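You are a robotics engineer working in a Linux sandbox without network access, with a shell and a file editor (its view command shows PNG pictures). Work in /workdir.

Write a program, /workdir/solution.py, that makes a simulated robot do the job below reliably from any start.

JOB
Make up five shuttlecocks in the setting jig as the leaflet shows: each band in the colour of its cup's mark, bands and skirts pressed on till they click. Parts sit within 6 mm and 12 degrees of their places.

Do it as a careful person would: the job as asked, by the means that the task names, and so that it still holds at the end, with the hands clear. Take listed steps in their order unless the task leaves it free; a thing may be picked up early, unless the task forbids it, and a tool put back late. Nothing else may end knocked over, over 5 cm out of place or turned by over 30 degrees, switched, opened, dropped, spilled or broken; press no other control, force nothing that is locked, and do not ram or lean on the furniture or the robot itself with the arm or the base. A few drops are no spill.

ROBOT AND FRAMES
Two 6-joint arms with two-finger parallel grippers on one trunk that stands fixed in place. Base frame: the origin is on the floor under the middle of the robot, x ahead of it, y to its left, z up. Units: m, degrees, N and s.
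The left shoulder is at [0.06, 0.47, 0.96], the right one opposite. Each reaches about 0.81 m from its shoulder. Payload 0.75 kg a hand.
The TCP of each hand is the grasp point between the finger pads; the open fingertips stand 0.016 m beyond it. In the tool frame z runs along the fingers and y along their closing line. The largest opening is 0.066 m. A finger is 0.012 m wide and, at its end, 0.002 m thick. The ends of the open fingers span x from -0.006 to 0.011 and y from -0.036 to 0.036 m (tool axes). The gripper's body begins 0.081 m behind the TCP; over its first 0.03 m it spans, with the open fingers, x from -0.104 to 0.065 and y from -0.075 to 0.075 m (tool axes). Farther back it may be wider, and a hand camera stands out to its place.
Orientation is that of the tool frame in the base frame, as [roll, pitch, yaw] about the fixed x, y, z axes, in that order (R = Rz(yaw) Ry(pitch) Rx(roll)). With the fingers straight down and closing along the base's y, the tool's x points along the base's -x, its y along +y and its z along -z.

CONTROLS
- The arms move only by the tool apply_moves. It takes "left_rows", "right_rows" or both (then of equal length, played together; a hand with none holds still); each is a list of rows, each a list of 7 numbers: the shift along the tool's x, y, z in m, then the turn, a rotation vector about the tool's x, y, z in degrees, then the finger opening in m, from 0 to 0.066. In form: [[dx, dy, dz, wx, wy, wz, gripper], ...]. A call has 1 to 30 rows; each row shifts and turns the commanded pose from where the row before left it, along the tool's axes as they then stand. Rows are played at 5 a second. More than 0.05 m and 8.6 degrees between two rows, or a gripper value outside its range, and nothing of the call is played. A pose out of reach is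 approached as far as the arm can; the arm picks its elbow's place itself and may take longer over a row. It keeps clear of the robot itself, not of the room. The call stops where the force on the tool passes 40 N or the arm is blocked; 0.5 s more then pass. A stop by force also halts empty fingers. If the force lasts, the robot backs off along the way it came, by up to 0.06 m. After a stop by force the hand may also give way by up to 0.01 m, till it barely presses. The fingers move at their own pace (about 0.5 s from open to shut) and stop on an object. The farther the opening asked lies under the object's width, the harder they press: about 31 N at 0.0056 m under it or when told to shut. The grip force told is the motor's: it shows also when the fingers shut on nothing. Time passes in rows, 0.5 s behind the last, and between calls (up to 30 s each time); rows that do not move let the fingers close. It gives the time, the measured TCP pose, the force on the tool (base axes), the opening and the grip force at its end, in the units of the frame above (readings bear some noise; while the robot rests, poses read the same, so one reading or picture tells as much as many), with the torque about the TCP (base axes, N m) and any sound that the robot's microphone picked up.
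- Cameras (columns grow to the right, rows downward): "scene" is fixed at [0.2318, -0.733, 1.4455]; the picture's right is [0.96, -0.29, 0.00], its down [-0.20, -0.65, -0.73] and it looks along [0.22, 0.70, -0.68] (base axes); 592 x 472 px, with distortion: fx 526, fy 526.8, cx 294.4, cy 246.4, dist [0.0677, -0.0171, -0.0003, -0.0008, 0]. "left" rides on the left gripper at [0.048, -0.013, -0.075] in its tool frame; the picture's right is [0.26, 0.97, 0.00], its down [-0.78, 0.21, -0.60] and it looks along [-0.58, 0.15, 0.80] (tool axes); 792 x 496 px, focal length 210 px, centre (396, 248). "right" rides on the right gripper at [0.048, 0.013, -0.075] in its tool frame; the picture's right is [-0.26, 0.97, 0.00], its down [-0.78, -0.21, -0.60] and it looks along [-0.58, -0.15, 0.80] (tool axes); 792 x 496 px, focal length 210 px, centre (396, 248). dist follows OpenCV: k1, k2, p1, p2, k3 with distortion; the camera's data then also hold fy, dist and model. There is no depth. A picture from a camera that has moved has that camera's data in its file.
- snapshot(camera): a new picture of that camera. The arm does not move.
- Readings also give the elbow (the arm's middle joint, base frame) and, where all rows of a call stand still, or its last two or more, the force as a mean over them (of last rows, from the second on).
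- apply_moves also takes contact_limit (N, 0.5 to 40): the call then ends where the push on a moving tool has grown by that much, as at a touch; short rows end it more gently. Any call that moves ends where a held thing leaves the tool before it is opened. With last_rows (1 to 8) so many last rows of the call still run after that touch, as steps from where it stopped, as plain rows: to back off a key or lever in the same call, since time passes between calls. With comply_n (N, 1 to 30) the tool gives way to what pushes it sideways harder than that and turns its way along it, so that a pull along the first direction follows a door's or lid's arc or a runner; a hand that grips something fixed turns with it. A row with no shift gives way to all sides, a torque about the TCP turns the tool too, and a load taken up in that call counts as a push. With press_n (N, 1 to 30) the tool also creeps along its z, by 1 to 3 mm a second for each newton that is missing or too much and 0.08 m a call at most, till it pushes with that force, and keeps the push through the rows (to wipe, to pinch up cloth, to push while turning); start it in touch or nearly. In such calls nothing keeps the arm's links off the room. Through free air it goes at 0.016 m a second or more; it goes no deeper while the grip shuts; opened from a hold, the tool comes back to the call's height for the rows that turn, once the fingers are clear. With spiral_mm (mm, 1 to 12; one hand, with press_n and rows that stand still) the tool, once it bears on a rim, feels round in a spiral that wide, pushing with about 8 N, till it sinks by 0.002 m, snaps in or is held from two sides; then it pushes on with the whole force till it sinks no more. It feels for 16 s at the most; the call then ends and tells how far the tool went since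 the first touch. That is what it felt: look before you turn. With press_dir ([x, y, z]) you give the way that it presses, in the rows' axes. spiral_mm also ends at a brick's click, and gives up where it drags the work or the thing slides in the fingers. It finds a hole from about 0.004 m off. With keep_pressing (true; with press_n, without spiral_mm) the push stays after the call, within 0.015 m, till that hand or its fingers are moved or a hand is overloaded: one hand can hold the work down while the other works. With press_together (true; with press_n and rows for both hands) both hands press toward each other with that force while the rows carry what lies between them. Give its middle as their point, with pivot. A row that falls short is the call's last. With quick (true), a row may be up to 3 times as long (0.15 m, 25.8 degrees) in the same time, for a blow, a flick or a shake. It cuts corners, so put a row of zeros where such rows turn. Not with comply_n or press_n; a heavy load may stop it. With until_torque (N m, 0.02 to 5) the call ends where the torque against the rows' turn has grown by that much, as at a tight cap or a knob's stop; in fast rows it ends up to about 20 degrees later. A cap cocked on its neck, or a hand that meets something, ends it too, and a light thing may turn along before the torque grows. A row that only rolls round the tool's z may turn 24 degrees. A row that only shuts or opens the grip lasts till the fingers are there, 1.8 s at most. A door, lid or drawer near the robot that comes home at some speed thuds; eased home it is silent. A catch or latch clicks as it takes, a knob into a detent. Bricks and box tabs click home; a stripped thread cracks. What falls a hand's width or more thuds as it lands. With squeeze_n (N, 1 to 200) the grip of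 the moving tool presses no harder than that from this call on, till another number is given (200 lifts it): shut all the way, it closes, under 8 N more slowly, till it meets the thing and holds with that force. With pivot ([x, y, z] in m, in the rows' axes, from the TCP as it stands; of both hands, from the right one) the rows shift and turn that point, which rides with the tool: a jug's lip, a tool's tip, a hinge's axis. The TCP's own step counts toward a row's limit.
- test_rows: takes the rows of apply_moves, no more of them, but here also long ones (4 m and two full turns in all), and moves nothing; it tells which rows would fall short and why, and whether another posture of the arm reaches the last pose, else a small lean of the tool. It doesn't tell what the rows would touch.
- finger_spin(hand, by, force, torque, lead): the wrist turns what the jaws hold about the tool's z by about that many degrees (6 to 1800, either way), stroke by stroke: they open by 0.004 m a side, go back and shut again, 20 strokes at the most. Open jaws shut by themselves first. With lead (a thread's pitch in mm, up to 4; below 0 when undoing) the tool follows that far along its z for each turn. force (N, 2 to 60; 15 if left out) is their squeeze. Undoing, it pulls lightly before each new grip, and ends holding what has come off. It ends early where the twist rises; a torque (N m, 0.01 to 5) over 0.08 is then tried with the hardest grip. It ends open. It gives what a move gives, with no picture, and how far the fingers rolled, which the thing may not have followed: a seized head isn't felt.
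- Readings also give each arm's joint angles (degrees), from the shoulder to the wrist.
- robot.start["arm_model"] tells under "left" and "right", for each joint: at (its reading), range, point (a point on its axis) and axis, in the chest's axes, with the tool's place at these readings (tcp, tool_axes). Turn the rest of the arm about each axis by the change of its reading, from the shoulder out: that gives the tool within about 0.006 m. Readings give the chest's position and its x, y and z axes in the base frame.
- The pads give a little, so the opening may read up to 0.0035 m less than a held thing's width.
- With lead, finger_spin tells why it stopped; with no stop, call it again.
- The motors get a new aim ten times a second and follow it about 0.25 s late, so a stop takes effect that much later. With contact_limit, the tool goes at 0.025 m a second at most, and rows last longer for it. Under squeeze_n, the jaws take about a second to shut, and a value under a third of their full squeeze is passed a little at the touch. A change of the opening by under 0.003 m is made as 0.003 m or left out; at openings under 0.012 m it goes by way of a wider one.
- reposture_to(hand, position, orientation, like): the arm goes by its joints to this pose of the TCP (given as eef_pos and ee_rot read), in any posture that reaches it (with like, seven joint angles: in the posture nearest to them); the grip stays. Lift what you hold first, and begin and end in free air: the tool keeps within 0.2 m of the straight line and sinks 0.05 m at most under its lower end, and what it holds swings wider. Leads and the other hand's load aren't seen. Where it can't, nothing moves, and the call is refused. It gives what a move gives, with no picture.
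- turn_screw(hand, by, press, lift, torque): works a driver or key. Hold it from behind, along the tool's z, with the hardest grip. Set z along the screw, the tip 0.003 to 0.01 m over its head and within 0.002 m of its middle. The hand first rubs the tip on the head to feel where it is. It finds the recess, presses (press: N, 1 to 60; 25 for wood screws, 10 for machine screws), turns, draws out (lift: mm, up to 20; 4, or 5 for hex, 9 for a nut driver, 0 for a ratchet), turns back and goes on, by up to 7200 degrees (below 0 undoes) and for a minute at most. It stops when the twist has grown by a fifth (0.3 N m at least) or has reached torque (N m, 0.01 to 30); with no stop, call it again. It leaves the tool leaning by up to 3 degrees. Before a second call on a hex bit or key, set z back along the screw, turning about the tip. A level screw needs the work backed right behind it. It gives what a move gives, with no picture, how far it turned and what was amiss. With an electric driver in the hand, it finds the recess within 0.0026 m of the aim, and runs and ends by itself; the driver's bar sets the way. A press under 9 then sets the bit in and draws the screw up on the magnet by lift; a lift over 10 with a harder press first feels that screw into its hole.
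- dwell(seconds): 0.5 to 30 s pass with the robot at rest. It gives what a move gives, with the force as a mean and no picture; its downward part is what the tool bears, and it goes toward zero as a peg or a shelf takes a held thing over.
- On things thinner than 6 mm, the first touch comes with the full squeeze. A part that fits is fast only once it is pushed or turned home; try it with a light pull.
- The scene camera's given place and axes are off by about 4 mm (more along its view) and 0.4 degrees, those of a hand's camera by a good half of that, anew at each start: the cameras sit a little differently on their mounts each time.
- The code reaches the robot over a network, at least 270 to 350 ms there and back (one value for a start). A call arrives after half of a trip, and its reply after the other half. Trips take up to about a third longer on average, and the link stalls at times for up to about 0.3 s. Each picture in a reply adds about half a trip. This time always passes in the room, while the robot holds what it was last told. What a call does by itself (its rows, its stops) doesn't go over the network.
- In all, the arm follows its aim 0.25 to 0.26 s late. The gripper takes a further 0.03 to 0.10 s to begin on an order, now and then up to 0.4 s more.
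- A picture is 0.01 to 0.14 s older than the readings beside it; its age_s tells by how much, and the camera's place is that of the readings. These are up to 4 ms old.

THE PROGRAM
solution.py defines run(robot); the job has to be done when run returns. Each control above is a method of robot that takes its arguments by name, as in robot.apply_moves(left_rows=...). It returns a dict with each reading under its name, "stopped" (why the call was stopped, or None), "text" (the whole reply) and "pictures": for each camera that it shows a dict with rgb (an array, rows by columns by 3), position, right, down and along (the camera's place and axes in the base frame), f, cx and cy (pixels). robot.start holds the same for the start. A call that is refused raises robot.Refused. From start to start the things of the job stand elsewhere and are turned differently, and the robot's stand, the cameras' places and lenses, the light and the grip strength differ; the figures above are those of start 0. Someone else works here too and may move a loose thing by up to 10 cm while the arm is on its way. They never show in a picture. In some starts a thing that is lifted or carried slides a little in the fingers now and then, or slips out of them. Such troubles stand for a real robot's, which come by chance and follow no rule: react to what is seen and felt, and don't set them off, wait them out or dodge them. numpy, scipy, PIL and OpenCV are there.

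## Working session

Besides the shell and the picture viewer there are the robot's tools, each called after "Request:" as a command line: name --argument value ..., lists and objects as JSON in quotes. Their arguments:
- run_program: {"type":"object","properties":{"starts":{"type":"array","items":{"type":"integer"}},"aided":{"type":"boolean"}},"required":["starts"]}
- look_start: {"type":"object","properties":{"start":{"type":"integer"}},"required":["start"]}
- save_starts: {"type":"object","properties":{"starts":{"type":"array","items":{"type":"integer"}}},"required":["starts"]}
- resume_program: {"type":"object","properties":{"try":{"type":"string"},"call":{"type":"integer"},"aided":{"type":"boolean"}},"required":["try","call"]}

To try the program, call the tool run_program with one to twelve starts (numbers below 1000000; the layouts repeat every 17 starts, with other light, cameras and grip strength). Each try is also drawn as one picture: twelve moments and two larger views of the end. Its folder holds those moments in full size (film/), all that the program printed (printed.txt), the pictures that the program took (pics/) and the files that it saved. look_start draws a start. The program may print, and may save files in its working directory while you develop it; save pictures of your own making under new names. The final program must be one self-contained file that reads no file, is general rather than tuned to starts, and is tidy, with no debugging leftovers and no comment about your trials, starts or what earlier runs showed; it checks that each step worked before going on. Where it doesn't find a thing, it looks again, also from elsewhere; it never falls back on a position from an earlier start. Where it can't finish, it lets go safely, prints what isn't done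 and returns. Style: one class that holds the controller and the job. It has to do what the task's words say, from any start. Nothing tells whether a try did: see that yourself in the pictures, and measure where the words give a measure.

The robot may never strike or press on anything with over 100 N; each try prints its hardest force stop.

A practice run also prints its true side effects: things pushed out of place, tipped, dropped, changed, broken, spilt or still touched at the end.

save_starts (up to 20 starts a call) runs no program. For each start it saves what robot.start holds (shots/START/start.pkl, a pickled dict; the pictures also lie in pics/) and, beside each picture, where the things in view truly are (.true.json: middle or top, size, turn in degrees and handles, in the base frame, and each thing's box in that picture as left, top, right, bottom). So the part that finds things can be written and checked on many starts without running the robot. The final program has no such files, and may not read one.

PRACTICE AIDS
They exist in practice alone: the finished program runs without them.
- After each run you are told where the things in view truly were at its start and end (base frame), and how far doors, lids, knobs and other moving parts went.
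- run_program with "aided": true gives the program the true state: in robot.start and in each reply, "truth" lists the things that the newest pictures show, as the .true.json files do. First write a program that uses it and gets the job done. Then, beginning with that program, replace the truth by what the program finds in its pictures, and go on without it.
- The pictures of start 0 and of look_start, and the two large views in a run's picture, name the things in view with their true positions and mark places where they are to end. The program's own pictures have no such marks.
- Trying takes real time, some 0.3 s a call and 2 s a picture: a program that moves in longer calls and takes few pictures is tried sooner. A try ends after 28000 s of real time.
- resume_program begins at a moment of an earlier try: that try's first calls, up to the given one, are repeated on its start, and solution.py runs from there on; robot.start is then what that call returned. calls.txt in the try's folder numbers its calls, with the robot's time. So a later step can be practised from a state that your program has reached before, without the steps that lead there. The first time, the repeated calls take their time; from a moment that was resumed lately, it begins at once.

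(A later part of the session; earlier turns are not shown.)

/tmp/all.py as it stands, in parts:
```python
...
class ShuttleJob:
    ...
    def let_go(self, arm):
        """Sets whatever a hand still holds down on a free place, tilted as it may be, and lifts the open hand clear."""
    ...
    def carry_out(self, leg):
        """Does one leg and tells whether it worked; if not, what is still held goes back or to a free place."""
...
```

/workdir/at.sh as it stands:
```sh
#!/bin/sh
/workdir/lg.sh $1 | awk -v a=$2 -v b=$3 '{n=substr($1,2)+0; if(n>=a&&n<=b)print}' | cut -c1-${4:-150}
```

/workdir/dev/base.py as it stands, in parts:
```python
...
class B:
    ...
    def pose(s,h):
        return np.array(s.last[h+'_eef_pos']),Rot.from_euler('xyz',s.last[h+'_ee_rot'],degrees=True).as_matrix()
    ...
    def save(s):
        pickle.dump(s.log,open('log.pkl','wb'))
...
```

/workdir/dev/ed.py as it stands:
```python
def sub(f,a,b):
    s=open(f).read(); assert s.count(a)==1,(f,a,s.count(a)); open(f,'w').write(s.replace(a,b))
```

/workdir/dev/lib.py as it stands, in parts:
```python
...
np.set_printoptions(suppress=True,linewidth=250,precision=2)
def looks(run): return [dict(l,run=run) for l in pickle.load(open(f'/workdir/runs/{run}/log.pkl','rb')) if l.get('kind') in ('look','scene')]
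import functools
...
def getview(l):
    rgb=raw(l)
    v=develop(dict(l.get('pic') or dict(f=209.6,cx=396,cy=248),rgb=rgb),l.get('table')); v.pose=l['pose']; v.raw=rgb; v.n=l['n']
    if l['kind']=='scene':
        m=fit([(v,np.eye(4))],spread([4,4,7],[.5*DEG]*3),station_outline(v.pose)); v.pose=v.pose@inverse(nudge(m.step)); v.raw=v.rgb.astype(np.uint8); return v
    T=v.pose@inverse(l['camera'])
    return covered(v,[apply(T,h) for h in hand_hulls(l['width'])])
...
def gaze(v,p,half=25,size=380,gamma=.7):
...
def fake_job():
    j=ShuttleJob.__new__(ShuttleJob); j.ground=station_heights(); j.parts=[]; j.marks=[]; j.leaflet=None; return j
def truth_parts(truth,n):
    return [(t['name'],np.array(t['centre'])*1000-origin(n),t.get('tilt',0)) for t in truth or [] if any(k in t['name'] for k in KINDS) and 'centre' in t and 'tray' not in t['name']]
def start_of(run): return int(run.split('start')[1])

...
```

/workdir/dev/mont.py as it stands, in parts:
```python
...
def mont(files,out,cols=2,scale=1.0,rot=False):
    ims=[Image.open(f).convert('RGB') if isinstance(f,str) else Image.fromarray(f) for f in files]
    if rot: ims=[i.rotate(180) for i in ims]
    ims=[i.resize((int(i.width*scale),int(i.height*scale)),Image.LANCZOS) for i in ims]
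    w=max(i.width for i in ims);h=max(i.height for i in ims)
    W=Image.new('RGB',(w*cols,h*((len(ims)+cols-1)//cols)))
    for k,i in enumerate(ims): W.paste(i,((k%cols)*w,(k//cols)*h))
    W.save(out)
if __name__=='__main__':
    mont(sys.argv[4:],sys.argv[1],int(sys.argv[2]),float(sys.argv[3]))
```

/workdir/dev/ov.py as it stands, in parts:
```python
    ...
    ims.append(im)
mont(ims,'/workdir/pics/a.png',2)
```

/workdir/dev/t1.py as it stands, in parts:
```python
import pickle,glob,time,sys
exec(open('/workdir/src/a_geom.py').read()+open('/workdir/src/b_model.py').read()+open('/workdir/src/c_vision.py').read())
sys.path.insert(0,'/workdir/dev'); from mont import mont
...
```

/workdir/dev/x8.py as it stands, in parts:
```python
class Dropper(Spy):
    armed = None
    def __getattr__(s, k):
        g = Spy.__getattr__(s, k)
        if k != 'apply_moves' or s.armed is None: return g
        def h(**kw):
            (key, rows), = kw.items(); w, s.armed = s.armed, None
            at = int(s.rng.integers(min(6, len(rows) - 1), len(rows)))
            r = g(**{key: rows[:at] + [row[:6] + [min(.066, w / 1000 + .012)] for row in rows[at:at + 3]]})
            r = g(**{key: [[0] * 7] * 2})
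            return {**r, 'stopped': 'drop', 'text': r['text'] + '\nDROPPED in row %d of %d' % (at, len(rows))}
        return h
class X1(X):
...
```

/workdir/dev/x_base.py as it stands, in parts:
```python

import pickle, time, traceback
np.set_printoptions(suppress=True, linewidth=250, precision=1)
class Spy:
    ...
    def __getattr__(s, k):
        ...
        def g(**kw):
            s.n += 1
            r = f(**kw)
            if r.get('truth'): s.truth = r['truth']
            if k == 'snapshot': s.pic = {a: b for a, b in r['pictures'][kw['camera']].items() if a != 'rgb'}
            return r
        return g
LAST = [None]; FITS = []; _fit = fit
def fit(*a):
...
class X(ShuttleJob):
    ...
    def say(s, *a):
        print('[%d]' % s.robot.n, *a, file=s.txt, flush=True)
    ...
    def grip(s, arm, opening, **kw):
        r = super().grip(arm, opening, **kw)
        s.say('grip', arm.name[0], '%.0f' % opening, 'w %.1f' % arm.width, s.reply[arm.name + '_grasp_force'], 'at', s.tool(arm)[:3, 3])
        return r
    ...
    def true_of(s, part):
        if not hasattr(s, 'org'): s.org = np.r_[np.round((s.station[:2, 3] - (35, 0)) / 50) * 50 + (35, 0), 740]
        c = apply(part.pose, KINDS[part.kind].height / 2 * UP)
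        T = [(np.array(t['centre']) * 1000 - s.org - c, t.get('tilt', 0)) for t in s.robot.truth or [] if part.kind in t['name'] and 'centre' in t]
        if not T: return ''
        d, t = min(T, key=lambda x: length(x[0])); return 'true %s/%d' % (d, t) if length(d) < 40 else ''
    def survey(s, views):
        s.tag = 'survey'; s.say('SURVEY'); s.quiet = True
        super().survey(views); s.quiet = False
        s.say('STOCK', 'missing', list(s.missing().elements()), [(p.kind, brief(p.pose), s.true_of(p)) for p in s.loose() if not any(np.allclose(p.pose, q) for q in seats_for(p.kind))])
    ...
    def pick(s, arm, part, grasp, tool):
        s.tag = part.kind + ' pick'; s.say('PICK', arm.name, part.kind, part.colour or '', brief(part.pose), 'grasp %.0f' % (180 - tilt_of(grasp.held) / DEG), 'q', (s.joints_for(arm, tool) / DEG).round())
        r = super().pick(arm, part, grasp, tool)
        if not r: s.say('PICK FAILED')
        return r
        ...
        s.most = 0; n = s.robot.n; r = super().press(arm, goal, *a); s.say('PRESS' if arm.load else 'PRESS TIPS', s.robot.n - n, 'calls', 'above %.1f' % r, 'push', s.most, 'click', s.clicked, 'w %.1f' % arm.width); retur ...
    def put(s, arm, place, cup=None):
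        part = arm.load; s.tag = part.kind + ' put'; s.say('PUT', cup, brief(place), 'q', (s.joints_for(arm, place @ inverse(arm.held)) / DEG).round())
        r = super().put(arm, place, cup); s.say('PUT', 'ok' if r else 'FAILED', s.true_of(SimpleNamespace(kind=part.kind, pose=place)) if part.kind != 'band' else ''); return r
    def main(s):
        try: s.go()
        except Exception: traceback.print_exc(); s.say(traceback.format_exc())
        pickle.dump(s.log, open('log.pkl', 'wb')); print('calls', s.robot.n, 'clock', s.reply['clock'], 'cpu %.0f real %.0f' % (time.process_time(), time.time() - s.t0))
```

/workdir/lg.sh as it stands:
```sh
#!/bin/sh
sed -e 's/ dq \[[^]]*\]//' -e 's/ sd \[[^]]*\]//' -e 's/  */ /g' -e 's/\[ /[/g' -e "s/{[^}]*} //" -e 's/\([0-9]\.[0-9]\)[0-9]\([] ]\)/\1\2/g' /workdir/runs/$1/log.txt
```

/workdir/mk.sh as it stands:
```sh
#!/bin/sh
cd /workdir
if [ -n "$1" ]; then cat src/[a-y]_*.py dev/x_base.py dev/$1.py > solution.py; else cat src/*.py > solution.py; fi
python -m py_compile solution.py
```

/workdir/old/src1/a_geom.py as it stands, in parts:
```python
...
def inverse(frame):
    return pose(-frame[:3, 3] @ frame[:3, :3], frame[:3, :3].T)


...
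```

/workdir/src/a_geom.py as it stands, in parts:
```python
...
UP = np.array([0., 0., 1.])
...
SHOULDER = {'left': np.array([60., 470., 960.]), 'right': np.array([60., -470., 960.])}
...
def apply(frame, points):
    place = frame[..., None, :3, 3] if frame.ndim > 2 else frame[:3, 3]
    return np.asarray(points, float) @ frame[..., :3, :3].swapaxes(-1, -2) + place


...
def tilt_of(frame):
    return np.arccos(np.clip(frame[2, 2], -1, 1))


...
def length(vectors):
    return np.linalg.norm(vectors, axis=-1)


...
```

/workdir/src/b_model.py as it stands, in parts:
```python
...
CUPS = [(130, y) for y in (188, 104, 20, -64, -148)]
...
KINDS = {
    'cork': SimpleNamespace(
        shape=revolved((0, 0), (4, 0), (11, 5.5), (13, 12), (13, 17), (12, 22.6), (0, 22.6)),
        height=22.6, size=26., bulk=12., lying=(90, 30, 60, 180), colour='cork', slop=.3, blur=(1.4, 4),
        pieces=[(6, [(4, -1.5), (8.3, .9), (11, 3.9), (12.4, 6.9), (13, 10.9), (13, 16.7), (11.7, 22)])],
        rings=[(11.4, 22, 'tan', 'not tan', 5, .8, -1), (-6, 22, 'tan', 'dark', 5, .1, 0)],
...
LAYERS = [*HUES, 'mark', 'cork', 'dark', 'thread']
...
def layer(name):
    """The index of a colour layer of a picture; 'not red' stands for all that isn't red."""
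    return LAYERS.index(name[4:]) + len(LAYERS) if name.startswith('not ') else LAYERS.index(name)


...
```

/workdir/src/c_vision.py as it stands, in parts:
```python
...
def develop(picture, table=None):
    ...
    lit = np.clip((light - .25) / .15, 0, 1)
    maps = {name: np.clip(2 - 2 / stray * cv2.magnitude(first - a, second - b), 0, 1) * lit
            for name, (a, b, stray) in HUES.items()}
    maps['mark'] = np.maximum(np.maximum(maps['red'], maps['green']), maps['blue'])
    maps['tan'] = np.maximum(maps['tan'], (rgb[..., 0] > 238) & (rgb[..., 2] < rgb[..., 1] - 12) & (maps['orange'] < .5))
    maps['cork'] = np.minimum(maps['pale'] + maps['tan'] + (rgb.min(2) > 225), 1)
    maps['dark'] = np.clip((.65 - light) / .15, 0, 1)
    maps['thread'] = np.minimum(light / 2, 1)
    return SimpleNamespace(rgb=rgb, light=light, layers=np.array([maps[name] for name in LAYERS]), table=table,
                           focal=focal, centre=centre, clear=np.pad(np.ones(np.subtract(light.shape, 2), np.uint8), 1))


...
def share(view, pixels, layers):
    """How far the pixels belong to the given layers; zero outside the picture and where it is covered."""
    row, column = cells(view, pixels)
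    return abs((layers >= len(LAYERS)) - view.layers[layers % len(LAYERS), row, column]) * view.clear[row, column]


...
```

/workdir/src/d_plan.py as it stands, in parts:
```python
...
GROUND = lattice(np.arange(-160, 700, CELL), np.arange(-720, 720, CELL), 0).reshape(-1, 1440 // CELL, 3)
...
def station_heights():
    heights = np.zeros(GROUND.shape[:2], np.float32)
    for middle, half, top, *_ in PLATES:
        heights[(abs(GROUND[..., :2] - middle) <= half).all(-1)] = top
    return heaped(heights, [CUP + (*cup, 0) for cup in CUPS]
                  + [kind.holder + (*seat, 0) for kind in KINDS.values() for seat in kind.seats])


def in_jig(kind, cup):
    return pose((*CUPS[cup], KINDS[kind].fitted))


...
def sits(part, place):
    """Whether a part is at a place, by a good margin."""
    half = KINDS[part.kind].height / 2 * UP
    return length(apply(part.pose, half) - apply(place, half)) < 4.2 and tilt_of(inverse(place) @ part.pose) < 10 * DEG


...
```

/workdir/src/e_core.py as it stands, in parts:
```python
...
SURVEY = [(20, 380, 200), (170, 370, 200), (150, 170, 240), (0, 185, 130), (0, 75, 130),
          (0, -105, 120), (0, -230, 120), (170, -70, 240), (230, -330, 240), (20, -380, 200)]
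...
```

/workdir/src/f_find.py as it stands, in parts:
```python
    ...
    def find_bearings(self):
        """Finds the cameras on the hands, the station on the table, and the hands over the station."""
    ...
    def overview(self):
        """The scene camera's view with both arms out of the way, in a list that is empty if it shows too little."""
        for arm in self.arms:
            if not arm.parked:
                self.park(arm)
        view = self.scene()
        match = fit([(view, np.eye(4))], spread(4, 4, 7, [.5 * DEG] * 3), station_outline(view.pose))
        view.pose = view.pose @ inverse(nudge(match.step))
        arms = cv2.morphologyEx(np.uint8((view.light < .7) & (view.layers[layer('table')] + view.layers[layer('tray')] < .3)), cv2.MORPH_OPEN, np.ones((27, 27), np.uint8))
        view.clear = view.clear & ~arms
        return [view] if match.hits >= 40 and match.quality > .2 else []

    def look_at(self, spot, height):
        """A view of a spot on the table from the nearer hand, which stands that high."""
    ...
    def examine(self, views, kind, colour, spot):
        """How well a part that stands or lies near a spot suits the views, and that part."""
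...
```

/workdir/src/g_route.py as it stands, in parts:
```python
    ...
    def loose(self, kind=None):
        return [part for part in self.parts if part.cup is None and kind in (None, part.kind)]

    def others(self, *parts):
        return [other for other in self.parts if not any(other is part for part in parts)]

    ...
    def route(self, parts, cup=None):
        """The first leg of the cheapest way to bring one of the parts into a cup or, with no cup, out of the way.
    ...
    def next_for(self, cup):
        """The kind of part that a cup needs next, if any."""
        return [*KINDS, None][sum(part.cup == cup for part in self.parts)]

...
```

```bash
cd /workdir
python - <<'E'
import sys;sys.path.insert(0,'dev')
from ed import sub
f='src/c_vision.py'
sub(f,"""    return SimpleNamespace(rgb=rgb, light=light, layers=np.array([maps[name] for name in LAYERS]), table=table,
                           focal=focal, centre=centre, clear=np.pad(np.ones(np.subtract(light.shape, 2), np.uint8), 1))
""","""    return SimpleNamespace(rgb=rgb, layers=np.array([np.uint8(255 * maps[name]) for name in LAYERS]), table=table,
                           focal=focal, centre=centre, clear=np.pad(np.ones(np.subtract(light.shape, 2), np.uint8), 1))
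""")
sub(f,"view.layers[layers % len(LAYERS), row, column]) * view","view.layers[layers % len(LAYERS), row, column] / 255) * view")
sub('src/f_find.py',"""        arms = cv2.morphologyEx(np.uint8((view.light < .7) & (view.layers[layer('table')] + view.layers[layer('tray')] < .3)), cv2.MORPH_OPEN, np.ones((27, 27), np.uint8))
""","""        light, table, tray = view.layers[[layer('thread'), layer('table'), layer('tray')]] / 255
        arms = cv2.morphologyEx(np.uint8((light < .35) & (table + tray < .3)), cv2.MORPH_OPEN, np.ones((27, 27), np.uint8))
""")
sub('dev/x_base.py',"            if k == 'snapshot': s.pic = {a: b for a, b in r['pictures'][kw['camera']].items() if a != 'rgb'}\n","""            if k == 'snapshot':
                s.pic = {a: b for a, b in r['pictures'][kw['camera']].items() if a != 'rgb'}
                Image.fromarray(np.uint8(r['pictures'][kw['camera']]['rgb'])).save('p%04d.jpg' % s.n, quality=96, subsampling=0)
""")
sub('dev/x_base.py',"import pickle, time, traceback\n","import pickle, time, traceback, resource\nfrom PIL import Image\n")
sub('dev/x_base.py',"except Exception: traceback.print_exc(); s.say(traceback.format_exc())","except Exception as e: print(repr(e)); s.say(traceback.format_exc())")
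sub('dev/x_base.py',"time.time() - s.t0))","time.time() - s.t0), 'MB', resource.getrusage(0).ru_maxrss // 1000)")
s=open('dev/x8.py').read()
open('dev/x9.py','w').write(s[:s.index('    def put(s')]+'''    def drop(s, kind, cup, late):
        parts = [p for p in s.loose(kind) if not any(p is q for q in s.dropped)]
        leg = s.route(parts, cup)
        for _ in range(2):
            if leg and late and leg.cup is None:
                if not s.carry_out(leg): s.survey([])
                leg = s.route([leg.part], cup)
        if not leg or not s.pick(leg.arm, leg.part, leg.grasp, leg.tool):
            return leg and s.let_go(leg.arm)
        s.robot.armed = leg.arm.width; s.robot.late = late
        s.put(leg.arm, leg.place, leg.cup); s.let_go(leg.arm); s.robot.armed = None
        s.parts = s.others(leg.part); first = len(s.log); s.tag = 'far'
        views = s.overview() + [s.look_at(spot, h) for *spot, h in SURVEY]; s.true_of(leg.part)
        C = [apply(p.pose, KINDS[kind].height / 2 * UP) for p in s.parts if p.kind == kind]
        T = [t for l in s.log[first:] for t in l['truth'] if t['name'].endswith({'cork': 'blank cork', 'band': '%s speed band' % leg.part.colour, 'skirt': 'glued skirt', 'cone': 'setting cone'}[kind]) and min(length(np.array(t['centre']) * 1000 - s.org - c) for c in C) > 9]
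        s.say('NOTE', kind, T[-1:])
        if not T: return
        c = np.array(T[-1]['centre']) * 1000 - s.org; s.tag = 'near'
        if c[2] < 0 or abs(c[1]) > 470: return
        views += [s.look_at(c[:2] + (0, dy), 70) for dy in (75, 0, -75)]
        s.log.append(dict(kind='case', what=(kind, leg.part.colour), first=first, last=len(s.log), truth=T[-1], centre=c, parts=[dict(vars(p)) for p in s.parts], leaflet=s.leaflet))
        s.quiet = True; part = s.examine(views, kind, leg.part.colour, c[:2])[1]; s.quiet = False
        part.pose[:3, 3] += c - apply(part.pose, KINDS[kind].height / 2 * UP); s.parts.append(part); s.dropped.append(part)
        for i in range(5):
            if kind == 'cork' and sits(part, in_jig(kind, i)): part.cup = i
    def go(s):
        s.survey(s.find_bearings()); R = s.robot.rng; cups = [int(c) for c in R.permutation(5)]
        s.dropped = [p for p in s.parts if tilt_of(p.pose) > .2]
        for cup in cups[:2]:
            for _ in range(4):
                if s.next_for(cup) == 'cork':
                    leg = s.route([p for p in s.loose('cork') if not any(p is q for q in s.dropped)], cup)
                    if leg and s.carry_out(leg) and leg.cup is not None: leg.part.cup = cup
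        for i in range(5): s.drop('band', cups[i % 2], i != 2)
        for i in range(3): s.drop('cork', cups[2 + i], i == 1)
        for i in range(2): s.drop('skirt', cups[i], i == 0)
        s.drop('cone', cups[0], False)
def run(robot): X1(robot).main()
''')
for f in ('dev/x8.py','dev/x9.py'):
    sub(f,"    armed = None\n","    armed = None; late = False\n")
    sub(f,"            (key, rows), = kw.items(); w, s.armed = s.armed, None\n            at = int(s.rng.integers(min(6, len(rows) - 1), len(rows)))\n","            (key, rows), = kw.items(); w, s.armed = s.armed, None\n            at = int(s.rng.integers(max(min(6, len(rows) - 1), (len(rows) - 10) * s.late), max(len(rows) - 3, min(7, len(rows)))))\n")
E
./mk.sh x9
```

```text
(no output)
```

Request:
run_program --starts '[68,75,72,74,71,77]' --aided true

```text
start 68: the program ran to its end; ended at 1764 s after 676 calls; force stops 0; side effects: none; picture: runs/023_start68/film.png
truly, at the start (base frame, m): blank cork middle [0.385, 0.216, 0.757], turned -90.0 degrees; setting cone middle [0.596, -0.177, 0.775], turned 155.0 degrees; blank cork middle [0.385, 0.168, 0.757], turned -90.0 degrees; setting cone middle [0.568, -0.29, 0.775], turned -10.0 degrees; blank cork middle [0.385, 0.12, 0.757], turned -90.0 degrees; setting cone middle [0.45, -0.42, 0.775], turned -102.0 degrees; blank cork middle [0.385, 0.072, 0.757], turned -90.0 degrees; setting cone middle [0.446, -0.029, 0.775], turned -48.0 degrees; blank cork middle [0.385, 0.024, 0.757], turned -90.0 degrees; setting cone middle [0.497, -0.321, 0.775], turned -50.0 degrees; green speed band middle [0.385, -0.17, 0.759], turned 90.0 degrees; glued skirt middle [0.478, 0.265, 0.76], turned 47.0 degrees; blue speed band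 middle [0.385, -0.074, 0.759], turned 90.0 degrees; glued skirt middle [0.54, 0.308, 0.781], turned 90.0 degrees; red speed band middle [0.385, -0.266, 0.759], turned 90.0 degrees; glued skirt middle [0.405, 0.392, 0.781], turned 90.0 degrees
truly, at the end (base frame, m): blank cork middle [0.515, 0.189, 0.763], turned -90.0 degrees; setting cone middle [0.596, -0.177, 0.775], turned 155.0 degrees; blank cork middle [0.461, 0.174, 0.751], turned -24.0 degrees; setting cone middle [0.568, -0.29, 0.775], turned -10.0 degrees; blank cork middle [0.515, -0.067, 0.772], turned -83.0 degrees; setting cone middle [0.45, -0.42, 0.775], turned -102.0 degrees; blank cork middle [0.515, 0.02, 0.76], turned -87.0 degrees; setting cone middle [0.505, 0.022, 0.807], turned -56.0 degrees; blank cork middle [0.404, -0.054, 0.757], turned -16.0 degrees; setting cone middle [0.497, -0.321, 0.775], turned -50.0 degrees; green speed band middle [0.449, -0.073, 0.743], turned -49.0 degrees; glued skirt middle [0.478, 0.265, 0.76], turned 47.0 degrees; blue speed band middle [0.515, 0.02, 0.77], turned 100.0 degrees; glued skirt middle [0.54, 0.308, 0.781], turned 90.0 degrees; red speed band middle [0.516, -0.061, 0.768], turned -14.0 degrees; glued skirt middle [0.461, 0.142, 0.766], turned 109.0 degrees
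calls 676 clock 1763.8 cpu 61 real 1714 MB 351

start 75: the program ran to its end; ended at 1020 s after 391 calls; force stops 0; side effects: none; picture: runs/023_start75/film.png
truly, at the start (base frame, m): blank cork middle [0.435, 0.266, 0.757], turned -90.0 degrees; setting cone middle [0.376, 0.033, 0.775], turned -13.0 degrees; blank cork middle [0.435, 0.218, 0.757], turned -90.0 degrees; setting cone middle [0.598, -0.274, 0.775], turned -154.0 degrees; blank cork middle [0.435, 0.17, 0.757], turned -90.0 degrees; setting cone middle [0.695, -0.171, 0.775], turned -97.0 degrees; blank cork middle [0.435, 0.122, 0.757], turned -90.0 degrees; setting cone middle [0.606, -0.173, 0.775], turned -11.0 degrees; blank cork middle [0.435, 0.074, 0.759], turned -177.0 degrees; setting cone middle [0.51, -0.152, 0.775], turned 100.0 degrees; green speed band middle [0.435, -0.12, 0.759], turned 90.0 degrees; glued skirt middle [0.5, 0.358, 0.781], turned 90.0 degrees; blue speed band middle [0.435, -0.024, 0.759], turned 90.0 degrees; glued skirt middle [0.59, 0.358, 0.781], turned 90.0 degrees; red speed band middle [0.435, -0.216, 0.759], turned 90.0 degrees; glued skirt middle [0.455, 0.442, 0.781], turned 90.0 degrees
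truly, at the end (base frame, m): blank cork middle [0.565, 0.238, 0.76], turned -93.0 degrees; setting cone middle [0.376, 0.033, 0.775], turned -13.0 degrees; blank cork middle [0.476, 0.051, 0.752], turned -138.0 degrees; setting cone middle [0.598, -0.274, 0.775], turned -154.0 degrees; blank cork middle [0.499, 0.095, 0.752], turned -165.0 degrees; setting cone middle [0.695, -0.171, 0.775], turned -97.0 degrees; blank cork middle [0.565, -0.098, 0.76], turned -150.0 degrees; setting cone middle [0.606, -0.173, 0.775], turned -11.0 degrees; blank cork middle [0.435, 0.074, 0.759], turned -177.0 degrees; setting cone middle [0.51, -0.152, 0.775], turned 100.0 degrees; green speed band middle [0.38, -0.134, 0.743], turned 129.0 degrees; glued skirt middle [0.5, 0.358, 0.781], turned 90.0 degrees; blue speed band middle [0.487, -0.047, 0.743], turned 85.0 degrees; glued skirt middle [0.59, 0.358, 0.781], turned 90.0 degrees; red speed band middle [0.435, -0.216, 0.759], turned 90.0 degrees; glued skirt middle [0.455, 0.442, 0.781], turned 90.0 degrees
IndexError('list index out of range')
calls 391 clock 1018.9 cpu 40 real 1008 MB 350

start 72: the program ran to its end; ended at 1696 s after 664 calls; force stops 0; side effects: none; picture: runs/023_start72/film.png
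truly, at the start (base frame, m): blank cork middle [0.335, 0.166, 0.757], turned -90.0 degrees; setting cone middle [0.551, -0.386, 0.775], turned 121.0 degrees; blank cork middle [0.335, 0.118, 0.757], turned -90.0 degrees; setting cone middle [0.391, -0.169, 0.775], turned -137.0 degrees; blank cork middle [0.335, 0.07, 0.757], turned -90.0 degrees; setting cone middle [0.28, -0.254, 0.775], turned 31.0 degrees; blank cork middle [0.335, 0.022, 0.757], turned -90.0 degrees; setting cone middle [0.588, -0.279, 0.775], turned 37.0 degrees; blank cork middle [0.335, -0.026, 0.757], turned -90.0 degrees; setting cone middle [0.423, -0.408, 0.775], turned -178.0 degrees; green speed band middle [0.335, -0.22, 0.759], turned 90.0 degrees; glued skirt middle [0.4, 0.258, 0.781], turned 90.0 degrees; blue speed band middle [0.335, -0.124, 0.759], turned 90.0 degrees; glued skirt middle [0.49, 0.258, 0.781], turned 90.0 degrees; red speed band middle [0.335, -0.316, 0.759], turned 90.0 degrees; glued skirt middle [0.355, 0.342, 0.781], turned 90.0 degrees
truly, at the end (base frame, m): blank cork middle [0.465, 0.138, 0.76], turned -77.0 degrees; setting cone middle [0.551, -0.386, 0.775], turned 121.0 degrees; blank cork middle [0.414, 0.071, 0.755], turned -115.0 degrees; setting cone middle [0.392, -0.167, 0.775], turned -138.0 degrees; blank cork middle [0.473, -0.081, 0.76], turned -97.0 degrees; setting cone middle [0.588, -0.279, 0.775], turned 37.0 degrees; blank cork middle [0.465, -0.198, 0.76], turned -113.0 degrees; setting cone middle [0.423, -0.408, 0.775], turned -178.0 degrees; green speed band middle [0.328, -0.223, 0.757], turned 104.0 degrees; glued skirt middle [0.4, 0.258, 0.781], turned 90.0 degrees; blue speed band middle [0.434, 0.127, 0.751], turned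 -64.0 degrees; glued skirt middle [0.49, 0.258, 0.781], turned 82.0 degrees; red speed band middle [0.382, 0.022, 0.743], turned 117.0 degrees; glued skirt middle [0.46, 0.206, 0.763], turned 89.0 degrees; blue speed band middle [0.364, -0.247, 0.747], turned 86.0 degrees; glued skirt middle [0.445, 0.342, 0.781], turned 90.0 degrees
calls 664 clock 1694.9 cpu 61 real 2150 MB 350

start 74: the program ran to its end; ended at 1743 s after 676 calls; force stops 0; side effects: none; picture: runs/023_start74/film.png
truly, at the start (base frame, m): blank cork middle [0.335, 0.116, 0.757], turned -90.0 degrees; setting cone middle [0.281, -0.227, 0.775], turned -133.0 degrees; blank cork middle [0.335, 0.068, 0.757], turned -90.0 degrees; setting cone middle [0.552, -0.266, 0.775], turned -66.0 degrees; blank cork middle [0.335, 0.02, 0.757], turned -90.0 degrees; setting cone middle [0.419, -0.324, 0.775], turned -157.0 degrees; blank cork middle [0.335, -0.028, 0.757], turned -90.0 degrees; setting cone middle [0.57, -0.087, 0.775], turned 148.0 degrees; blank cork middle [0.335, -0.076, 0.757], turned -90.0 degrees; setting cone middle [0.331, -0.504, 0.775], turned 104.0 degrees; green speed band middle [0.335, -0.27, 0.759], turned 90.0 degrees; glued skirt middle [0.4, 0.208, 0.781], turned 90.0 degrees; blue speed band middle [0.335, -0.174, 0.759], turned 90.0 degrees; glued skirt middle [0.49, 0.208, 0.781], turned 90.0 degrees; red speed band middle [0.335, -0.366, 0.759], turned 90.0 degrees; glued skirt middle [0.355, 0.292, 0.781], turned 90.0 degrees
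truly, at the end (base frame, m): setting cone middle [0.345, -0.13, 0.755], turned 71.0 degrees; blank cork middle [0.336, 0.067, 0.758], turned -90.0 degrees; setting cone middle [0.552, -0.266, 0.775], turned -66.0 degrees; blank cork middle [0.465, -0.08, 0.76], turned -113.0 degrees; setting cone middle [0.419, -0.324, 0.775], turned -157.0 degrees; blank cork middle [0.432, -0.145, 0.76], turned -44.0 degrees; setting cone middle [0.57, -0.087, 0.775], turned 148.0 degrees; blank cork middle [0.335, -0.076, 0.758], turned -90.0 degrees; setting cone middle [0.331, -0.504, 0.775], turned 104.0 degrees; green speed band middle [0.446, -0.113, 0.751], turned 101.0 degrees; glued skirt middle [0.4, 0.208, 0.781], turned 90.0 degrees; blue speed band middle [0.443, -0.087, 0.76], turned 82.0 degrees; glued skirt middle [0.465, 0.17, 0.764], turned 138.0 degrees; red speed band middle [0.485, -0.135, 0.751], turned 136.0 degrees; glued skirt middle [0.355, 0.292, 0.781], turned 90.0 degrees; blue speed band middle [0.458, 0.043, 0.751], turned -106.0 degrees
calls 676 clock 1742.4 cpu 58 real 1701 MB 351

start 71: the program ran to its end; ended at 1842 s after 705 calls; force stops 0; side effects: none; picture: runs/023_start71/film.png
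truly, at the start (base frame, m): blank cork middle [0.435, 0.266, 0.757], turned -90.0 degrees; setting cone middle [0.669, 0.176, 0.775], turned 62.0 degrees; blank cork middle [0.435, 0.218, 0.757], turned -90.0 degrees; setting cone middle [0.377, -0.277, 0.775], turned 101.0 degrees; blank cork middle [0.435, 0.17, 0.757], turned -90.0 degrees; setting cone middle [0.663, -0.051, 0.775], turned 115.0 degrees; blank cork middle [0.435, 0.122, 0.757], turned -90.0 degrees; setting cone middle [0.692, -0.276, 0.775], turned 158.0 degrees; blank cork middle [0.435, 0.074, 0.757], turned -90.0 degrees; setting cone middle [0.45, -0.324, 0.775], turned -146.0 degrees; green speed band middle [0.435, -0.12, 0.759], turned 90.0 degrees; glued skirt middle [0.5, 0.358, 0.781], turned 90.0 degrees; blue speed band middle [0.435, -0.024, 0.759], turned 90.0 degrees; glued skirt middle [0.59, 0.358, 0.781], turned 90.0 degrees; red speed band middle [0.435, -0.216, 0.759], turned 90.0 degrees; glued skirt middle [0.455, 0.442, 0.781], turned 90.0 degrees
truly, at the end (base frame, m): blank cork middle [0.565, 0.238, 0.76], turned -92.0 degrees; setting cone middle [0.667, 0.175, 0.775], turned 62.0 degrees; blank cork middle [0.514, 0.163, 0.753], turned -92.0 degrees; setting cone middle [0.377, -0.277, 0.775], turned 101.0 degrees; blank cork middle [0.545, 0.045, 0.761], turned -56.0 degrees; setting cone middle [0.663, -0.051, 0.775], turned 115.0 degrees; setting cone middle [0.692, -0.276, 0.775], turned 158.0 degrees; blank cork middle [0.565, 0.07, 0.76], turned -73.0 degrees; setting cone middle [0.45, -0.324, 0.775], turned -146.0 degrees; green speed band middle [0.434, -0.12, 0.759], turned 90.0 degrees; glued skirt middle [0.5, 0.358, 0.781], turned 90.0 degrees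; blue speed band middle [0.484, -0.005, 0.743], turned 179.0 degrees; glued skirt middle [0.59, 0.358, 0.781], turned 90.0 degrees; red speed band middle [0.496, -0.044, 0.743], turned 79.0 degrees; glued skirt middle [0.603, 0.29, 0.76], turned 53.0 degrees; blue speed band middle [0.553, 0.196, 0.751], turned -102.0 degrees
calls 705 clock 1841.7 cpu 58 real 1822 MB 350

start 77: the program ran to its end; ended at 1819 s after 709 calls; force stops 1, the hardest at 40 N; side effects: none; picture: runs/023_start77/film.png
truly, at the start (base frame, m): blank cork middle [0.335, 0.166, 0.757], turned -90.0 degrees; setting cone middle [0.562, 0.002, 0.775], turned 139.0 degrees; blank cork middle [0.335, 0.118, 0.757], turned -90.0 degrees; setting cone middle [0.523, -0.381, 0.775], turned 63.0 degrees; blank cork middle [0.335, 0.07, 0.757], turned -90.0 degrees; setting cone middle [0.554, -0.134, 0.775], turned -34.0 degrees; blank cork middle [0.335, 0.022, 0.757], turned -90.0 degrees; setting cone middle [0.458, -0.287, 0.775], turned 165.0 degrees; blank cork middle [0.335, -0.026, 0.757], turned -90.0 degrees; setting cone middle [0.53, -0.065, 0.775], turned 93.0 degrees; green speed band middle [0.335, -0.22, 0.759], turned 90.0 degrees; glued skirt middle [0.4, 0.258, 0.781], turned 90.0 degrees; blue speed band middle [0.335, -0.124, 0.759], turned 90.0 degrees; glued skirt middle [0.49, 0.258, 0.781], turned 90.0 degrees; red speed band middle [0.335, -0.316, 0.759], turned 90.0 degrees; glued skirt middle [0.355, 0.342, 0.781], turned 90.0 degrees
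truly, at the end (base frame, m): blank cork middle [0.472, 0.137, 0.777], turned -131.0 degrees; setting cone middle [0.562, 0.002, 0.775], turned 139.0 degrees; blank cork middle [0.398, 0.091, 0.751], turned -130.0 degrees; setting cone middle [0.523, -0.381, 0.775], turned 63.0 degrees; blank cork middle [0.432, 0.004, 0.76], turned -98.0 degrees; setting cone middle [0.554, -0.134, 0.775], turned -34.0 degrees; blank cork middle [0.465, -0.114, 0.76], turned -112.0 degrees; setting cone middle [0.557, -0.286, 0.755], turned 57.0 degrees; blank cork middle [0.403, -0.116, 0.752], turned -104.0 degrees; setting cone middle [0.53, -0.065, 0.775], turned 93.0 degrees; green speed band middle [0.379, -0.196, 0.743], turned 94.0 degrees; glued skirt middle [0.4, 0.258, 0.781], turned 90.0 degrees; blue speed band middle [0.377, -0.122, 0.743], turned 162.0 degrees; glued skirt middle [0.49, 0.258, 0.781], turned 90.0 degrees; red speed band middle [0.451, -0.163, 0.751], turned -150.0 degrees; glued skirt middle [0.504, 0.113, 0.775], turned 51.0 degrees
calls 709 clock 1818.3 cpu 59 real 1795 MB 346
```

```bash
cd /workdir/dev; ls ../runs/023_start68/*.jpg | wc -l; export OMP_NUM_THREADS=1; cat mont.py; cat > cases.py <<'E'
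from lib import *
def cases(runs=None):
    out=[]
    for run in runs or sorted(os.path.basename(r) for r in glob.glob('/workdir/runs/023*')):
        L=[dict(l,run=run) for l in pickle.load(open(f'/workdir/runs/{run}/log.pkl','rb'))]
        out+=[dict(c,looks=L[c['first']:c['last']]) for c in L if c['kind']=='case']
    return [dict(c,i=i) for i,c in enumerate(sorted(out,key=lambda c:c['what'][0]))]
def job_case(c):
    j=fake_job();j.marks=['green','blue','red','blue','green'];j.leaflet=c['leaflet'];j.parts=[SimpleNamespace(**p) for p in c['parts']]
    x,y,_=np.moveaxis(apply(inverse(j.leaflet),GROUND),-1,0);j.ground=np.maximum(station_heights(),np.clip(1.74*(x+8),0,262)*(abs(y)<222)*(x<220)).astype(np.float32)
    L=[l for l in c['looks'] if l['kind']=='look'];j.station=L[0]['station'];j.failures=[]
    j.arms=[SimpleNamespace(name=k,load=None,errors=[x for x in L if x['hand']==k][-1]['errors']) for k in SHOULDER]
    return j
if __name__=='__main__':
    ims=[]
    for c in cases():
        if c['what'][0] in sys.argv[1:]:
            v=getview(c['looks'][-2]);im,pr=gaze(v,c['centre'],30 if c['what'][0] in('band','cork') else 60,190)
            cv2.putText(im,'%d %s t%d z%.0f'%(c['i'],c['what'][1] or '',c['truth'].get('tilt',0),c['centre'][2]),(3,13),0,.45,(255,255,0));ims.append(im)
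    mont(ims,6,'/workdir/pics/a.png')
E
python cases.py band
```

```text
200
import sys
from PIL import Image
def mont(files,out,cols=2,scale=1.0,rot=False):
    ims=[Image.open(f).convert('RGB') if isinstance(f,str) else Image.fromarray(f) for f in files]
    if rot: ims=[i.rotate(180) for i in ims]
    ims=[i.resize((int(i.width*scale),int(i.height*scale)),Image.LANCZOS) for i in ims]
    w=max(i.width for i in ims);h=max(i.height for i in ims)
    W=Image.new('RGB',(w*cols,h*((len(ims)+cols-1)//cols)))
    for k,i in enumerate(ims): W.paste(i,((k%cols)*w,(k//cols)*h))
    W.save(out)
if __name__=='__main__':
    mont(sys.argv[4:],sys.argv[1],int(sys.argv[2]),float(sys.argv[3]))Traceback (most recent call last):
  File "/workdir/dev/cases.py", line 20, in <module>
    mont(ims,6,'/workdir/pics/a.png')
    ~~~~^^^^^^^^^^^^^^^^^^^^^^^^^^^^^
  File "/workdir/dev/mont.py", line 8, in mont
    W=Image.new('RGB',(w*cols,h*((len(ims)+cols-1)//cols)))
                                  ~~~~~~~~^~~~~
TypeError: unsupported operand type(s) for +: 'int' and 'str'
```

```bash
cd /workdir/dev && export OMP_NUM_THREADS=1; sed -i "s#mont(ims,6,'/workdir/pics/a.png')#mont(ims,'/workdir/pics/a.png',6)#" cases.py; python cases.py band; cp ../pics/a.png ../pics/b.png;  python cases.py cork skirt cone
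```

```text
(no output)
```

View /workdir/pics/b.png

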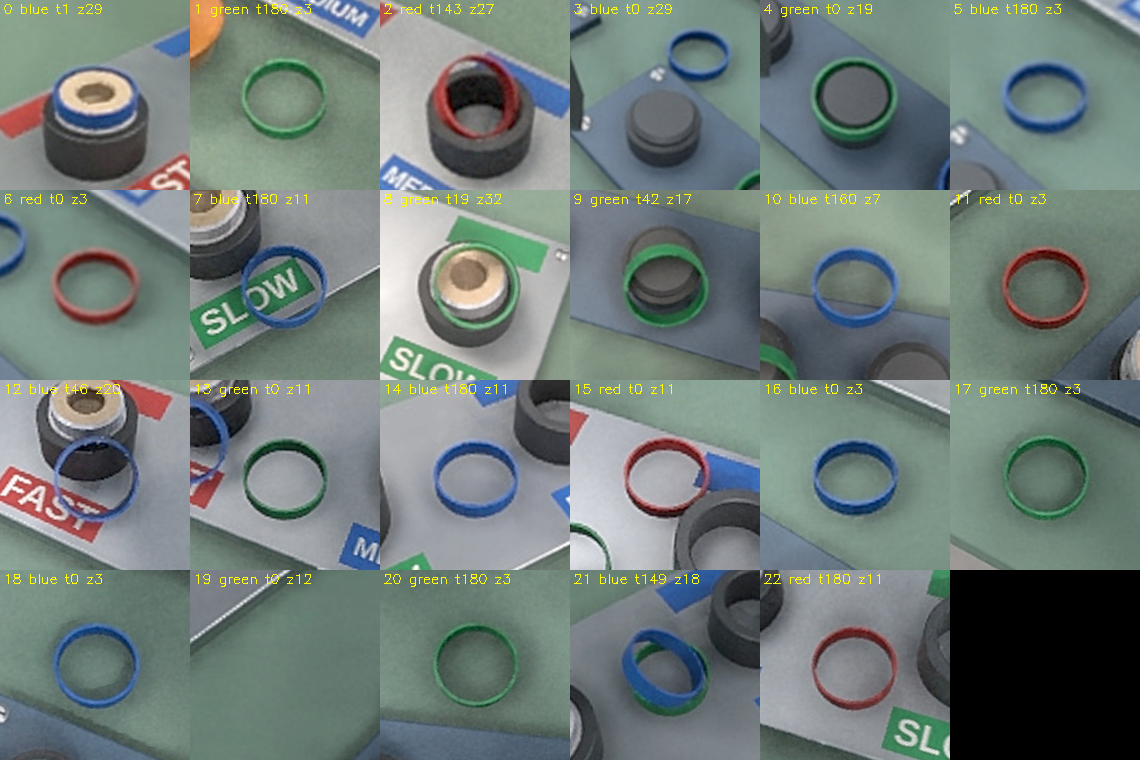

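View /workdir/pics/a.png

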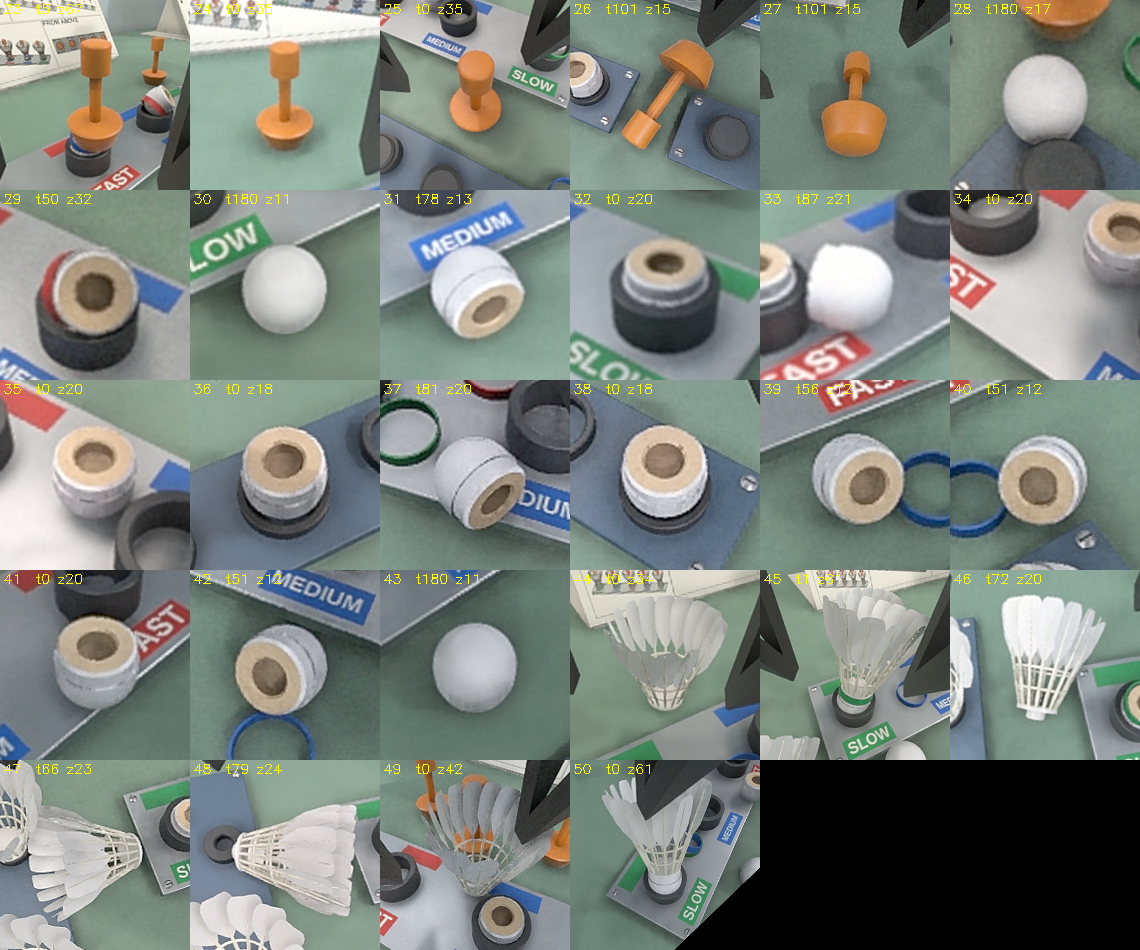

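```bash
cd /workdir/dev && export OMP_NUM_THREADS=1; cat > q.py <<'E'
from lib import *
for f in sorted(glob.glob('/workdir/runs/02[12]*/log.pkl')+glob.glob('/workdir/runs/019*/log.pkl')):
    run=f.split('/')[3];last={};o=[]
    for l in looks(run):
        for nm,c,t in truth_parts(l['truth'],start_of(run)):
            d=length(CUPS-c[:2])
            if 'speed band' in nm and d.min()<3 and c[2]<31 and (t>90 or run in('022_start70','022_start84') and d.argmin()==0):
                k=(nm,d.argmin())
                if last.get(k)!=(round(c[2]),t): o.append('%d:cup%d z%.0f t%d'%(l['n'],d.argmin(),c[2],t));last[k]=(round(c[2]),t)
    if o: print(run,o[:12])
E
python q.py; cd ..; ./at.sh 022_start70 120 138 90; ./at.sh 022_start70 846 858 90
```

```text
022_start70 ['143:cup0 z29 t0', '173:cup0 z29 t2', '543:cup0 z28 t1', '862:cup4 z28 t174', '895:cup4 z28 t180', '947:cup4 z28 t178']
[120] push 0 z 49.0 err [0.5 0.4 2.1] Fz -4 w 25.8
[121] push 0 z 48.7 err [0.5 0.1 1.1] Fz 1 w 25.8
[122] push 0 z 46.2 err [-0.4 0.6 -1.1] Fz 2 w 25.8
[123] push 0 z 45.6 err [-0.2 0.3 0.8] Fz -1 w 25.8
[124] push 1 z 43.0 err [-0.6 0.4 -1.2] Fz 3 w 25.8
[125] push 0 z 42.0 err [0.2 0.3 0.4] Fz 3 w 25.8
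[126] push 0 z 41.9 err [0.1 0.2 1.3] Fz 2 w 25.8
[127] push 1 z 41.9 err [0.1 0.2 1.4] Fz 8 w 25.8
[128] push 3 z 41.9 err [0.2 0.1 1.4] Fz 7 w 25.8
[129] push 6 z 41.9 err [-0.8 0.6 1.4] Fz 0 w 25.8
[130] push 9 z 41.7 err [-0.4 0.5 1.2] Fz 14 w 25.8
[131] push 12 z 41.7 err [0.4 0.3 1.4] Fz 19 w 25.8
[132] push 15 z 41.9 err [-0.6 0.2 1.6] Fz 9 w 25.8
[133] push 18 z 40.0 err [-0.5 0.6 -0.5] Fz 22 w 25.8
[134] push 18 z 40.0 err [-0.6 0.7 1.4] Fz 25 w 25.8
[135] push 21 z 40.0 err [-0.5 0.6 1.4] Fz 25 w 25.8
[136] push 24 z 40.0 err [-0.5 0.6 1.4] Fz 29 w 25.8
[137] push 27 z 39.9 err [-0.3 0.6 1.3] Fz 32 w 25.8
[846] push 0 z 40.4 err [0.5 -0.2 1.4] Fz 4 w 25.8
[847] push 1 z 40.3 err [0.5 -0.2 1.3] Fz 8 w 25.8
[848] push 3 z 40.2 err [0.6 -0.2 1.3] Fz 13 w 25.8
[849] push 6 z 40.3 err [0.5 -0.3 1.5] Fz 8 w 25.8
[850] push 9 z 40.2 err [0.6 -0.1 1.3] Fz 18 w 25.8
[851] push 12 z 39.5 err [-0.4 -0.1 0.7] Fz 17 w 25.8
[852] push 12 z 39.4 err [-0.6 -0. 1.3] Fz 19 w 25.8
[853] push 15 z 39.4 err [-0.4 0. 1.4] Fz 20 w 25.8
[854] push 18 z 39.3 err [-0.2 0.1 1.3] Fz 23 w 25.8
[855] push 21 z 39.3 err [-0.2 0.1 1.3] Fz 26 w 25.8
[856] push 24 z 39.3 err [0.2 -0.1 1.5] Fz 36 w 25.8
[857] TEXT STOP ['stopped in row 5 (right hand): the force on the tool passed its limit at
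[857] push 27 z 39.9 err [-0. -0.1 1.9] Fz 4 w 25.8
[857] PRESS 20 calls above -1.2 push 27 click False w 25.8
[858] grip r 38 w 37.6 0.1 at [133.8 -147.1 39.5]
```

```bash
cd /workdir/dev && export OMP_NUM_THREADS=1; cat > q.py <<'E'
from cases import *
C=cases();ims=[]
for i in (11,13,15,16,18,6,22,17,20,14,7,5):
    c=C[i];v=getview(c['looks'][-3]);im,pr=gaze(v,c['centre'],16,190,1)
    cv2.putText(im,'%d t%d %s'%(i,c['truth']['tilt'],c['run'][-2:]),(3,13),0,.45,(255,255,0));ims.append(im)
mont(ims,'/workdir/pics/a.png',6)
E
python q.py
```

```text
(no output)
```

View /workdir/pics/a.png

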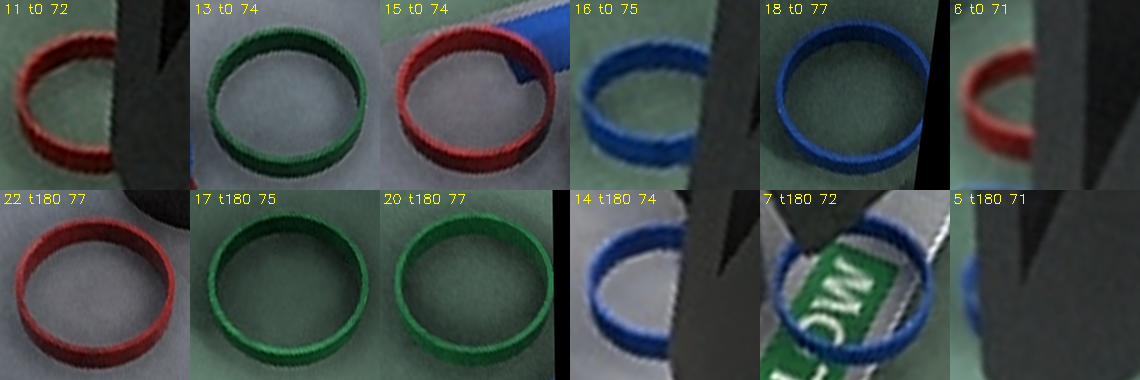

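```bash
cd /workdir/dev && export OMP_NUM_THREADS=1; cat > q.py <<'E'
from cases import *
C=cases();ims=[[],[],[]]
for i in (28,31,33,35,37,39,41,46):
    c=C[i];v=getview(c['looks'][-2]);h=30 if i<44 else 50
    ims[0].append(gaze(v,c['centre'],h,140,1)[0])
    v.raw=np.dstack([v.layers[layer(k)] for k in('tan','pale','dark')]);ims[1].append(gaze(v,c['centre'],h,140,1)[0])
    t=v.layers[layer('thread')]/127.5;v.raw=np.uint8(np.dstack([t>1.3,t>.95,t>.7])*255);ims[2].append(gaze(v,c['centre'],h,140,1)[0])
mont(sum(ims,[]),'/workdir/pics/a.png',8)
E
python q.py
```

```text
(no output)
```

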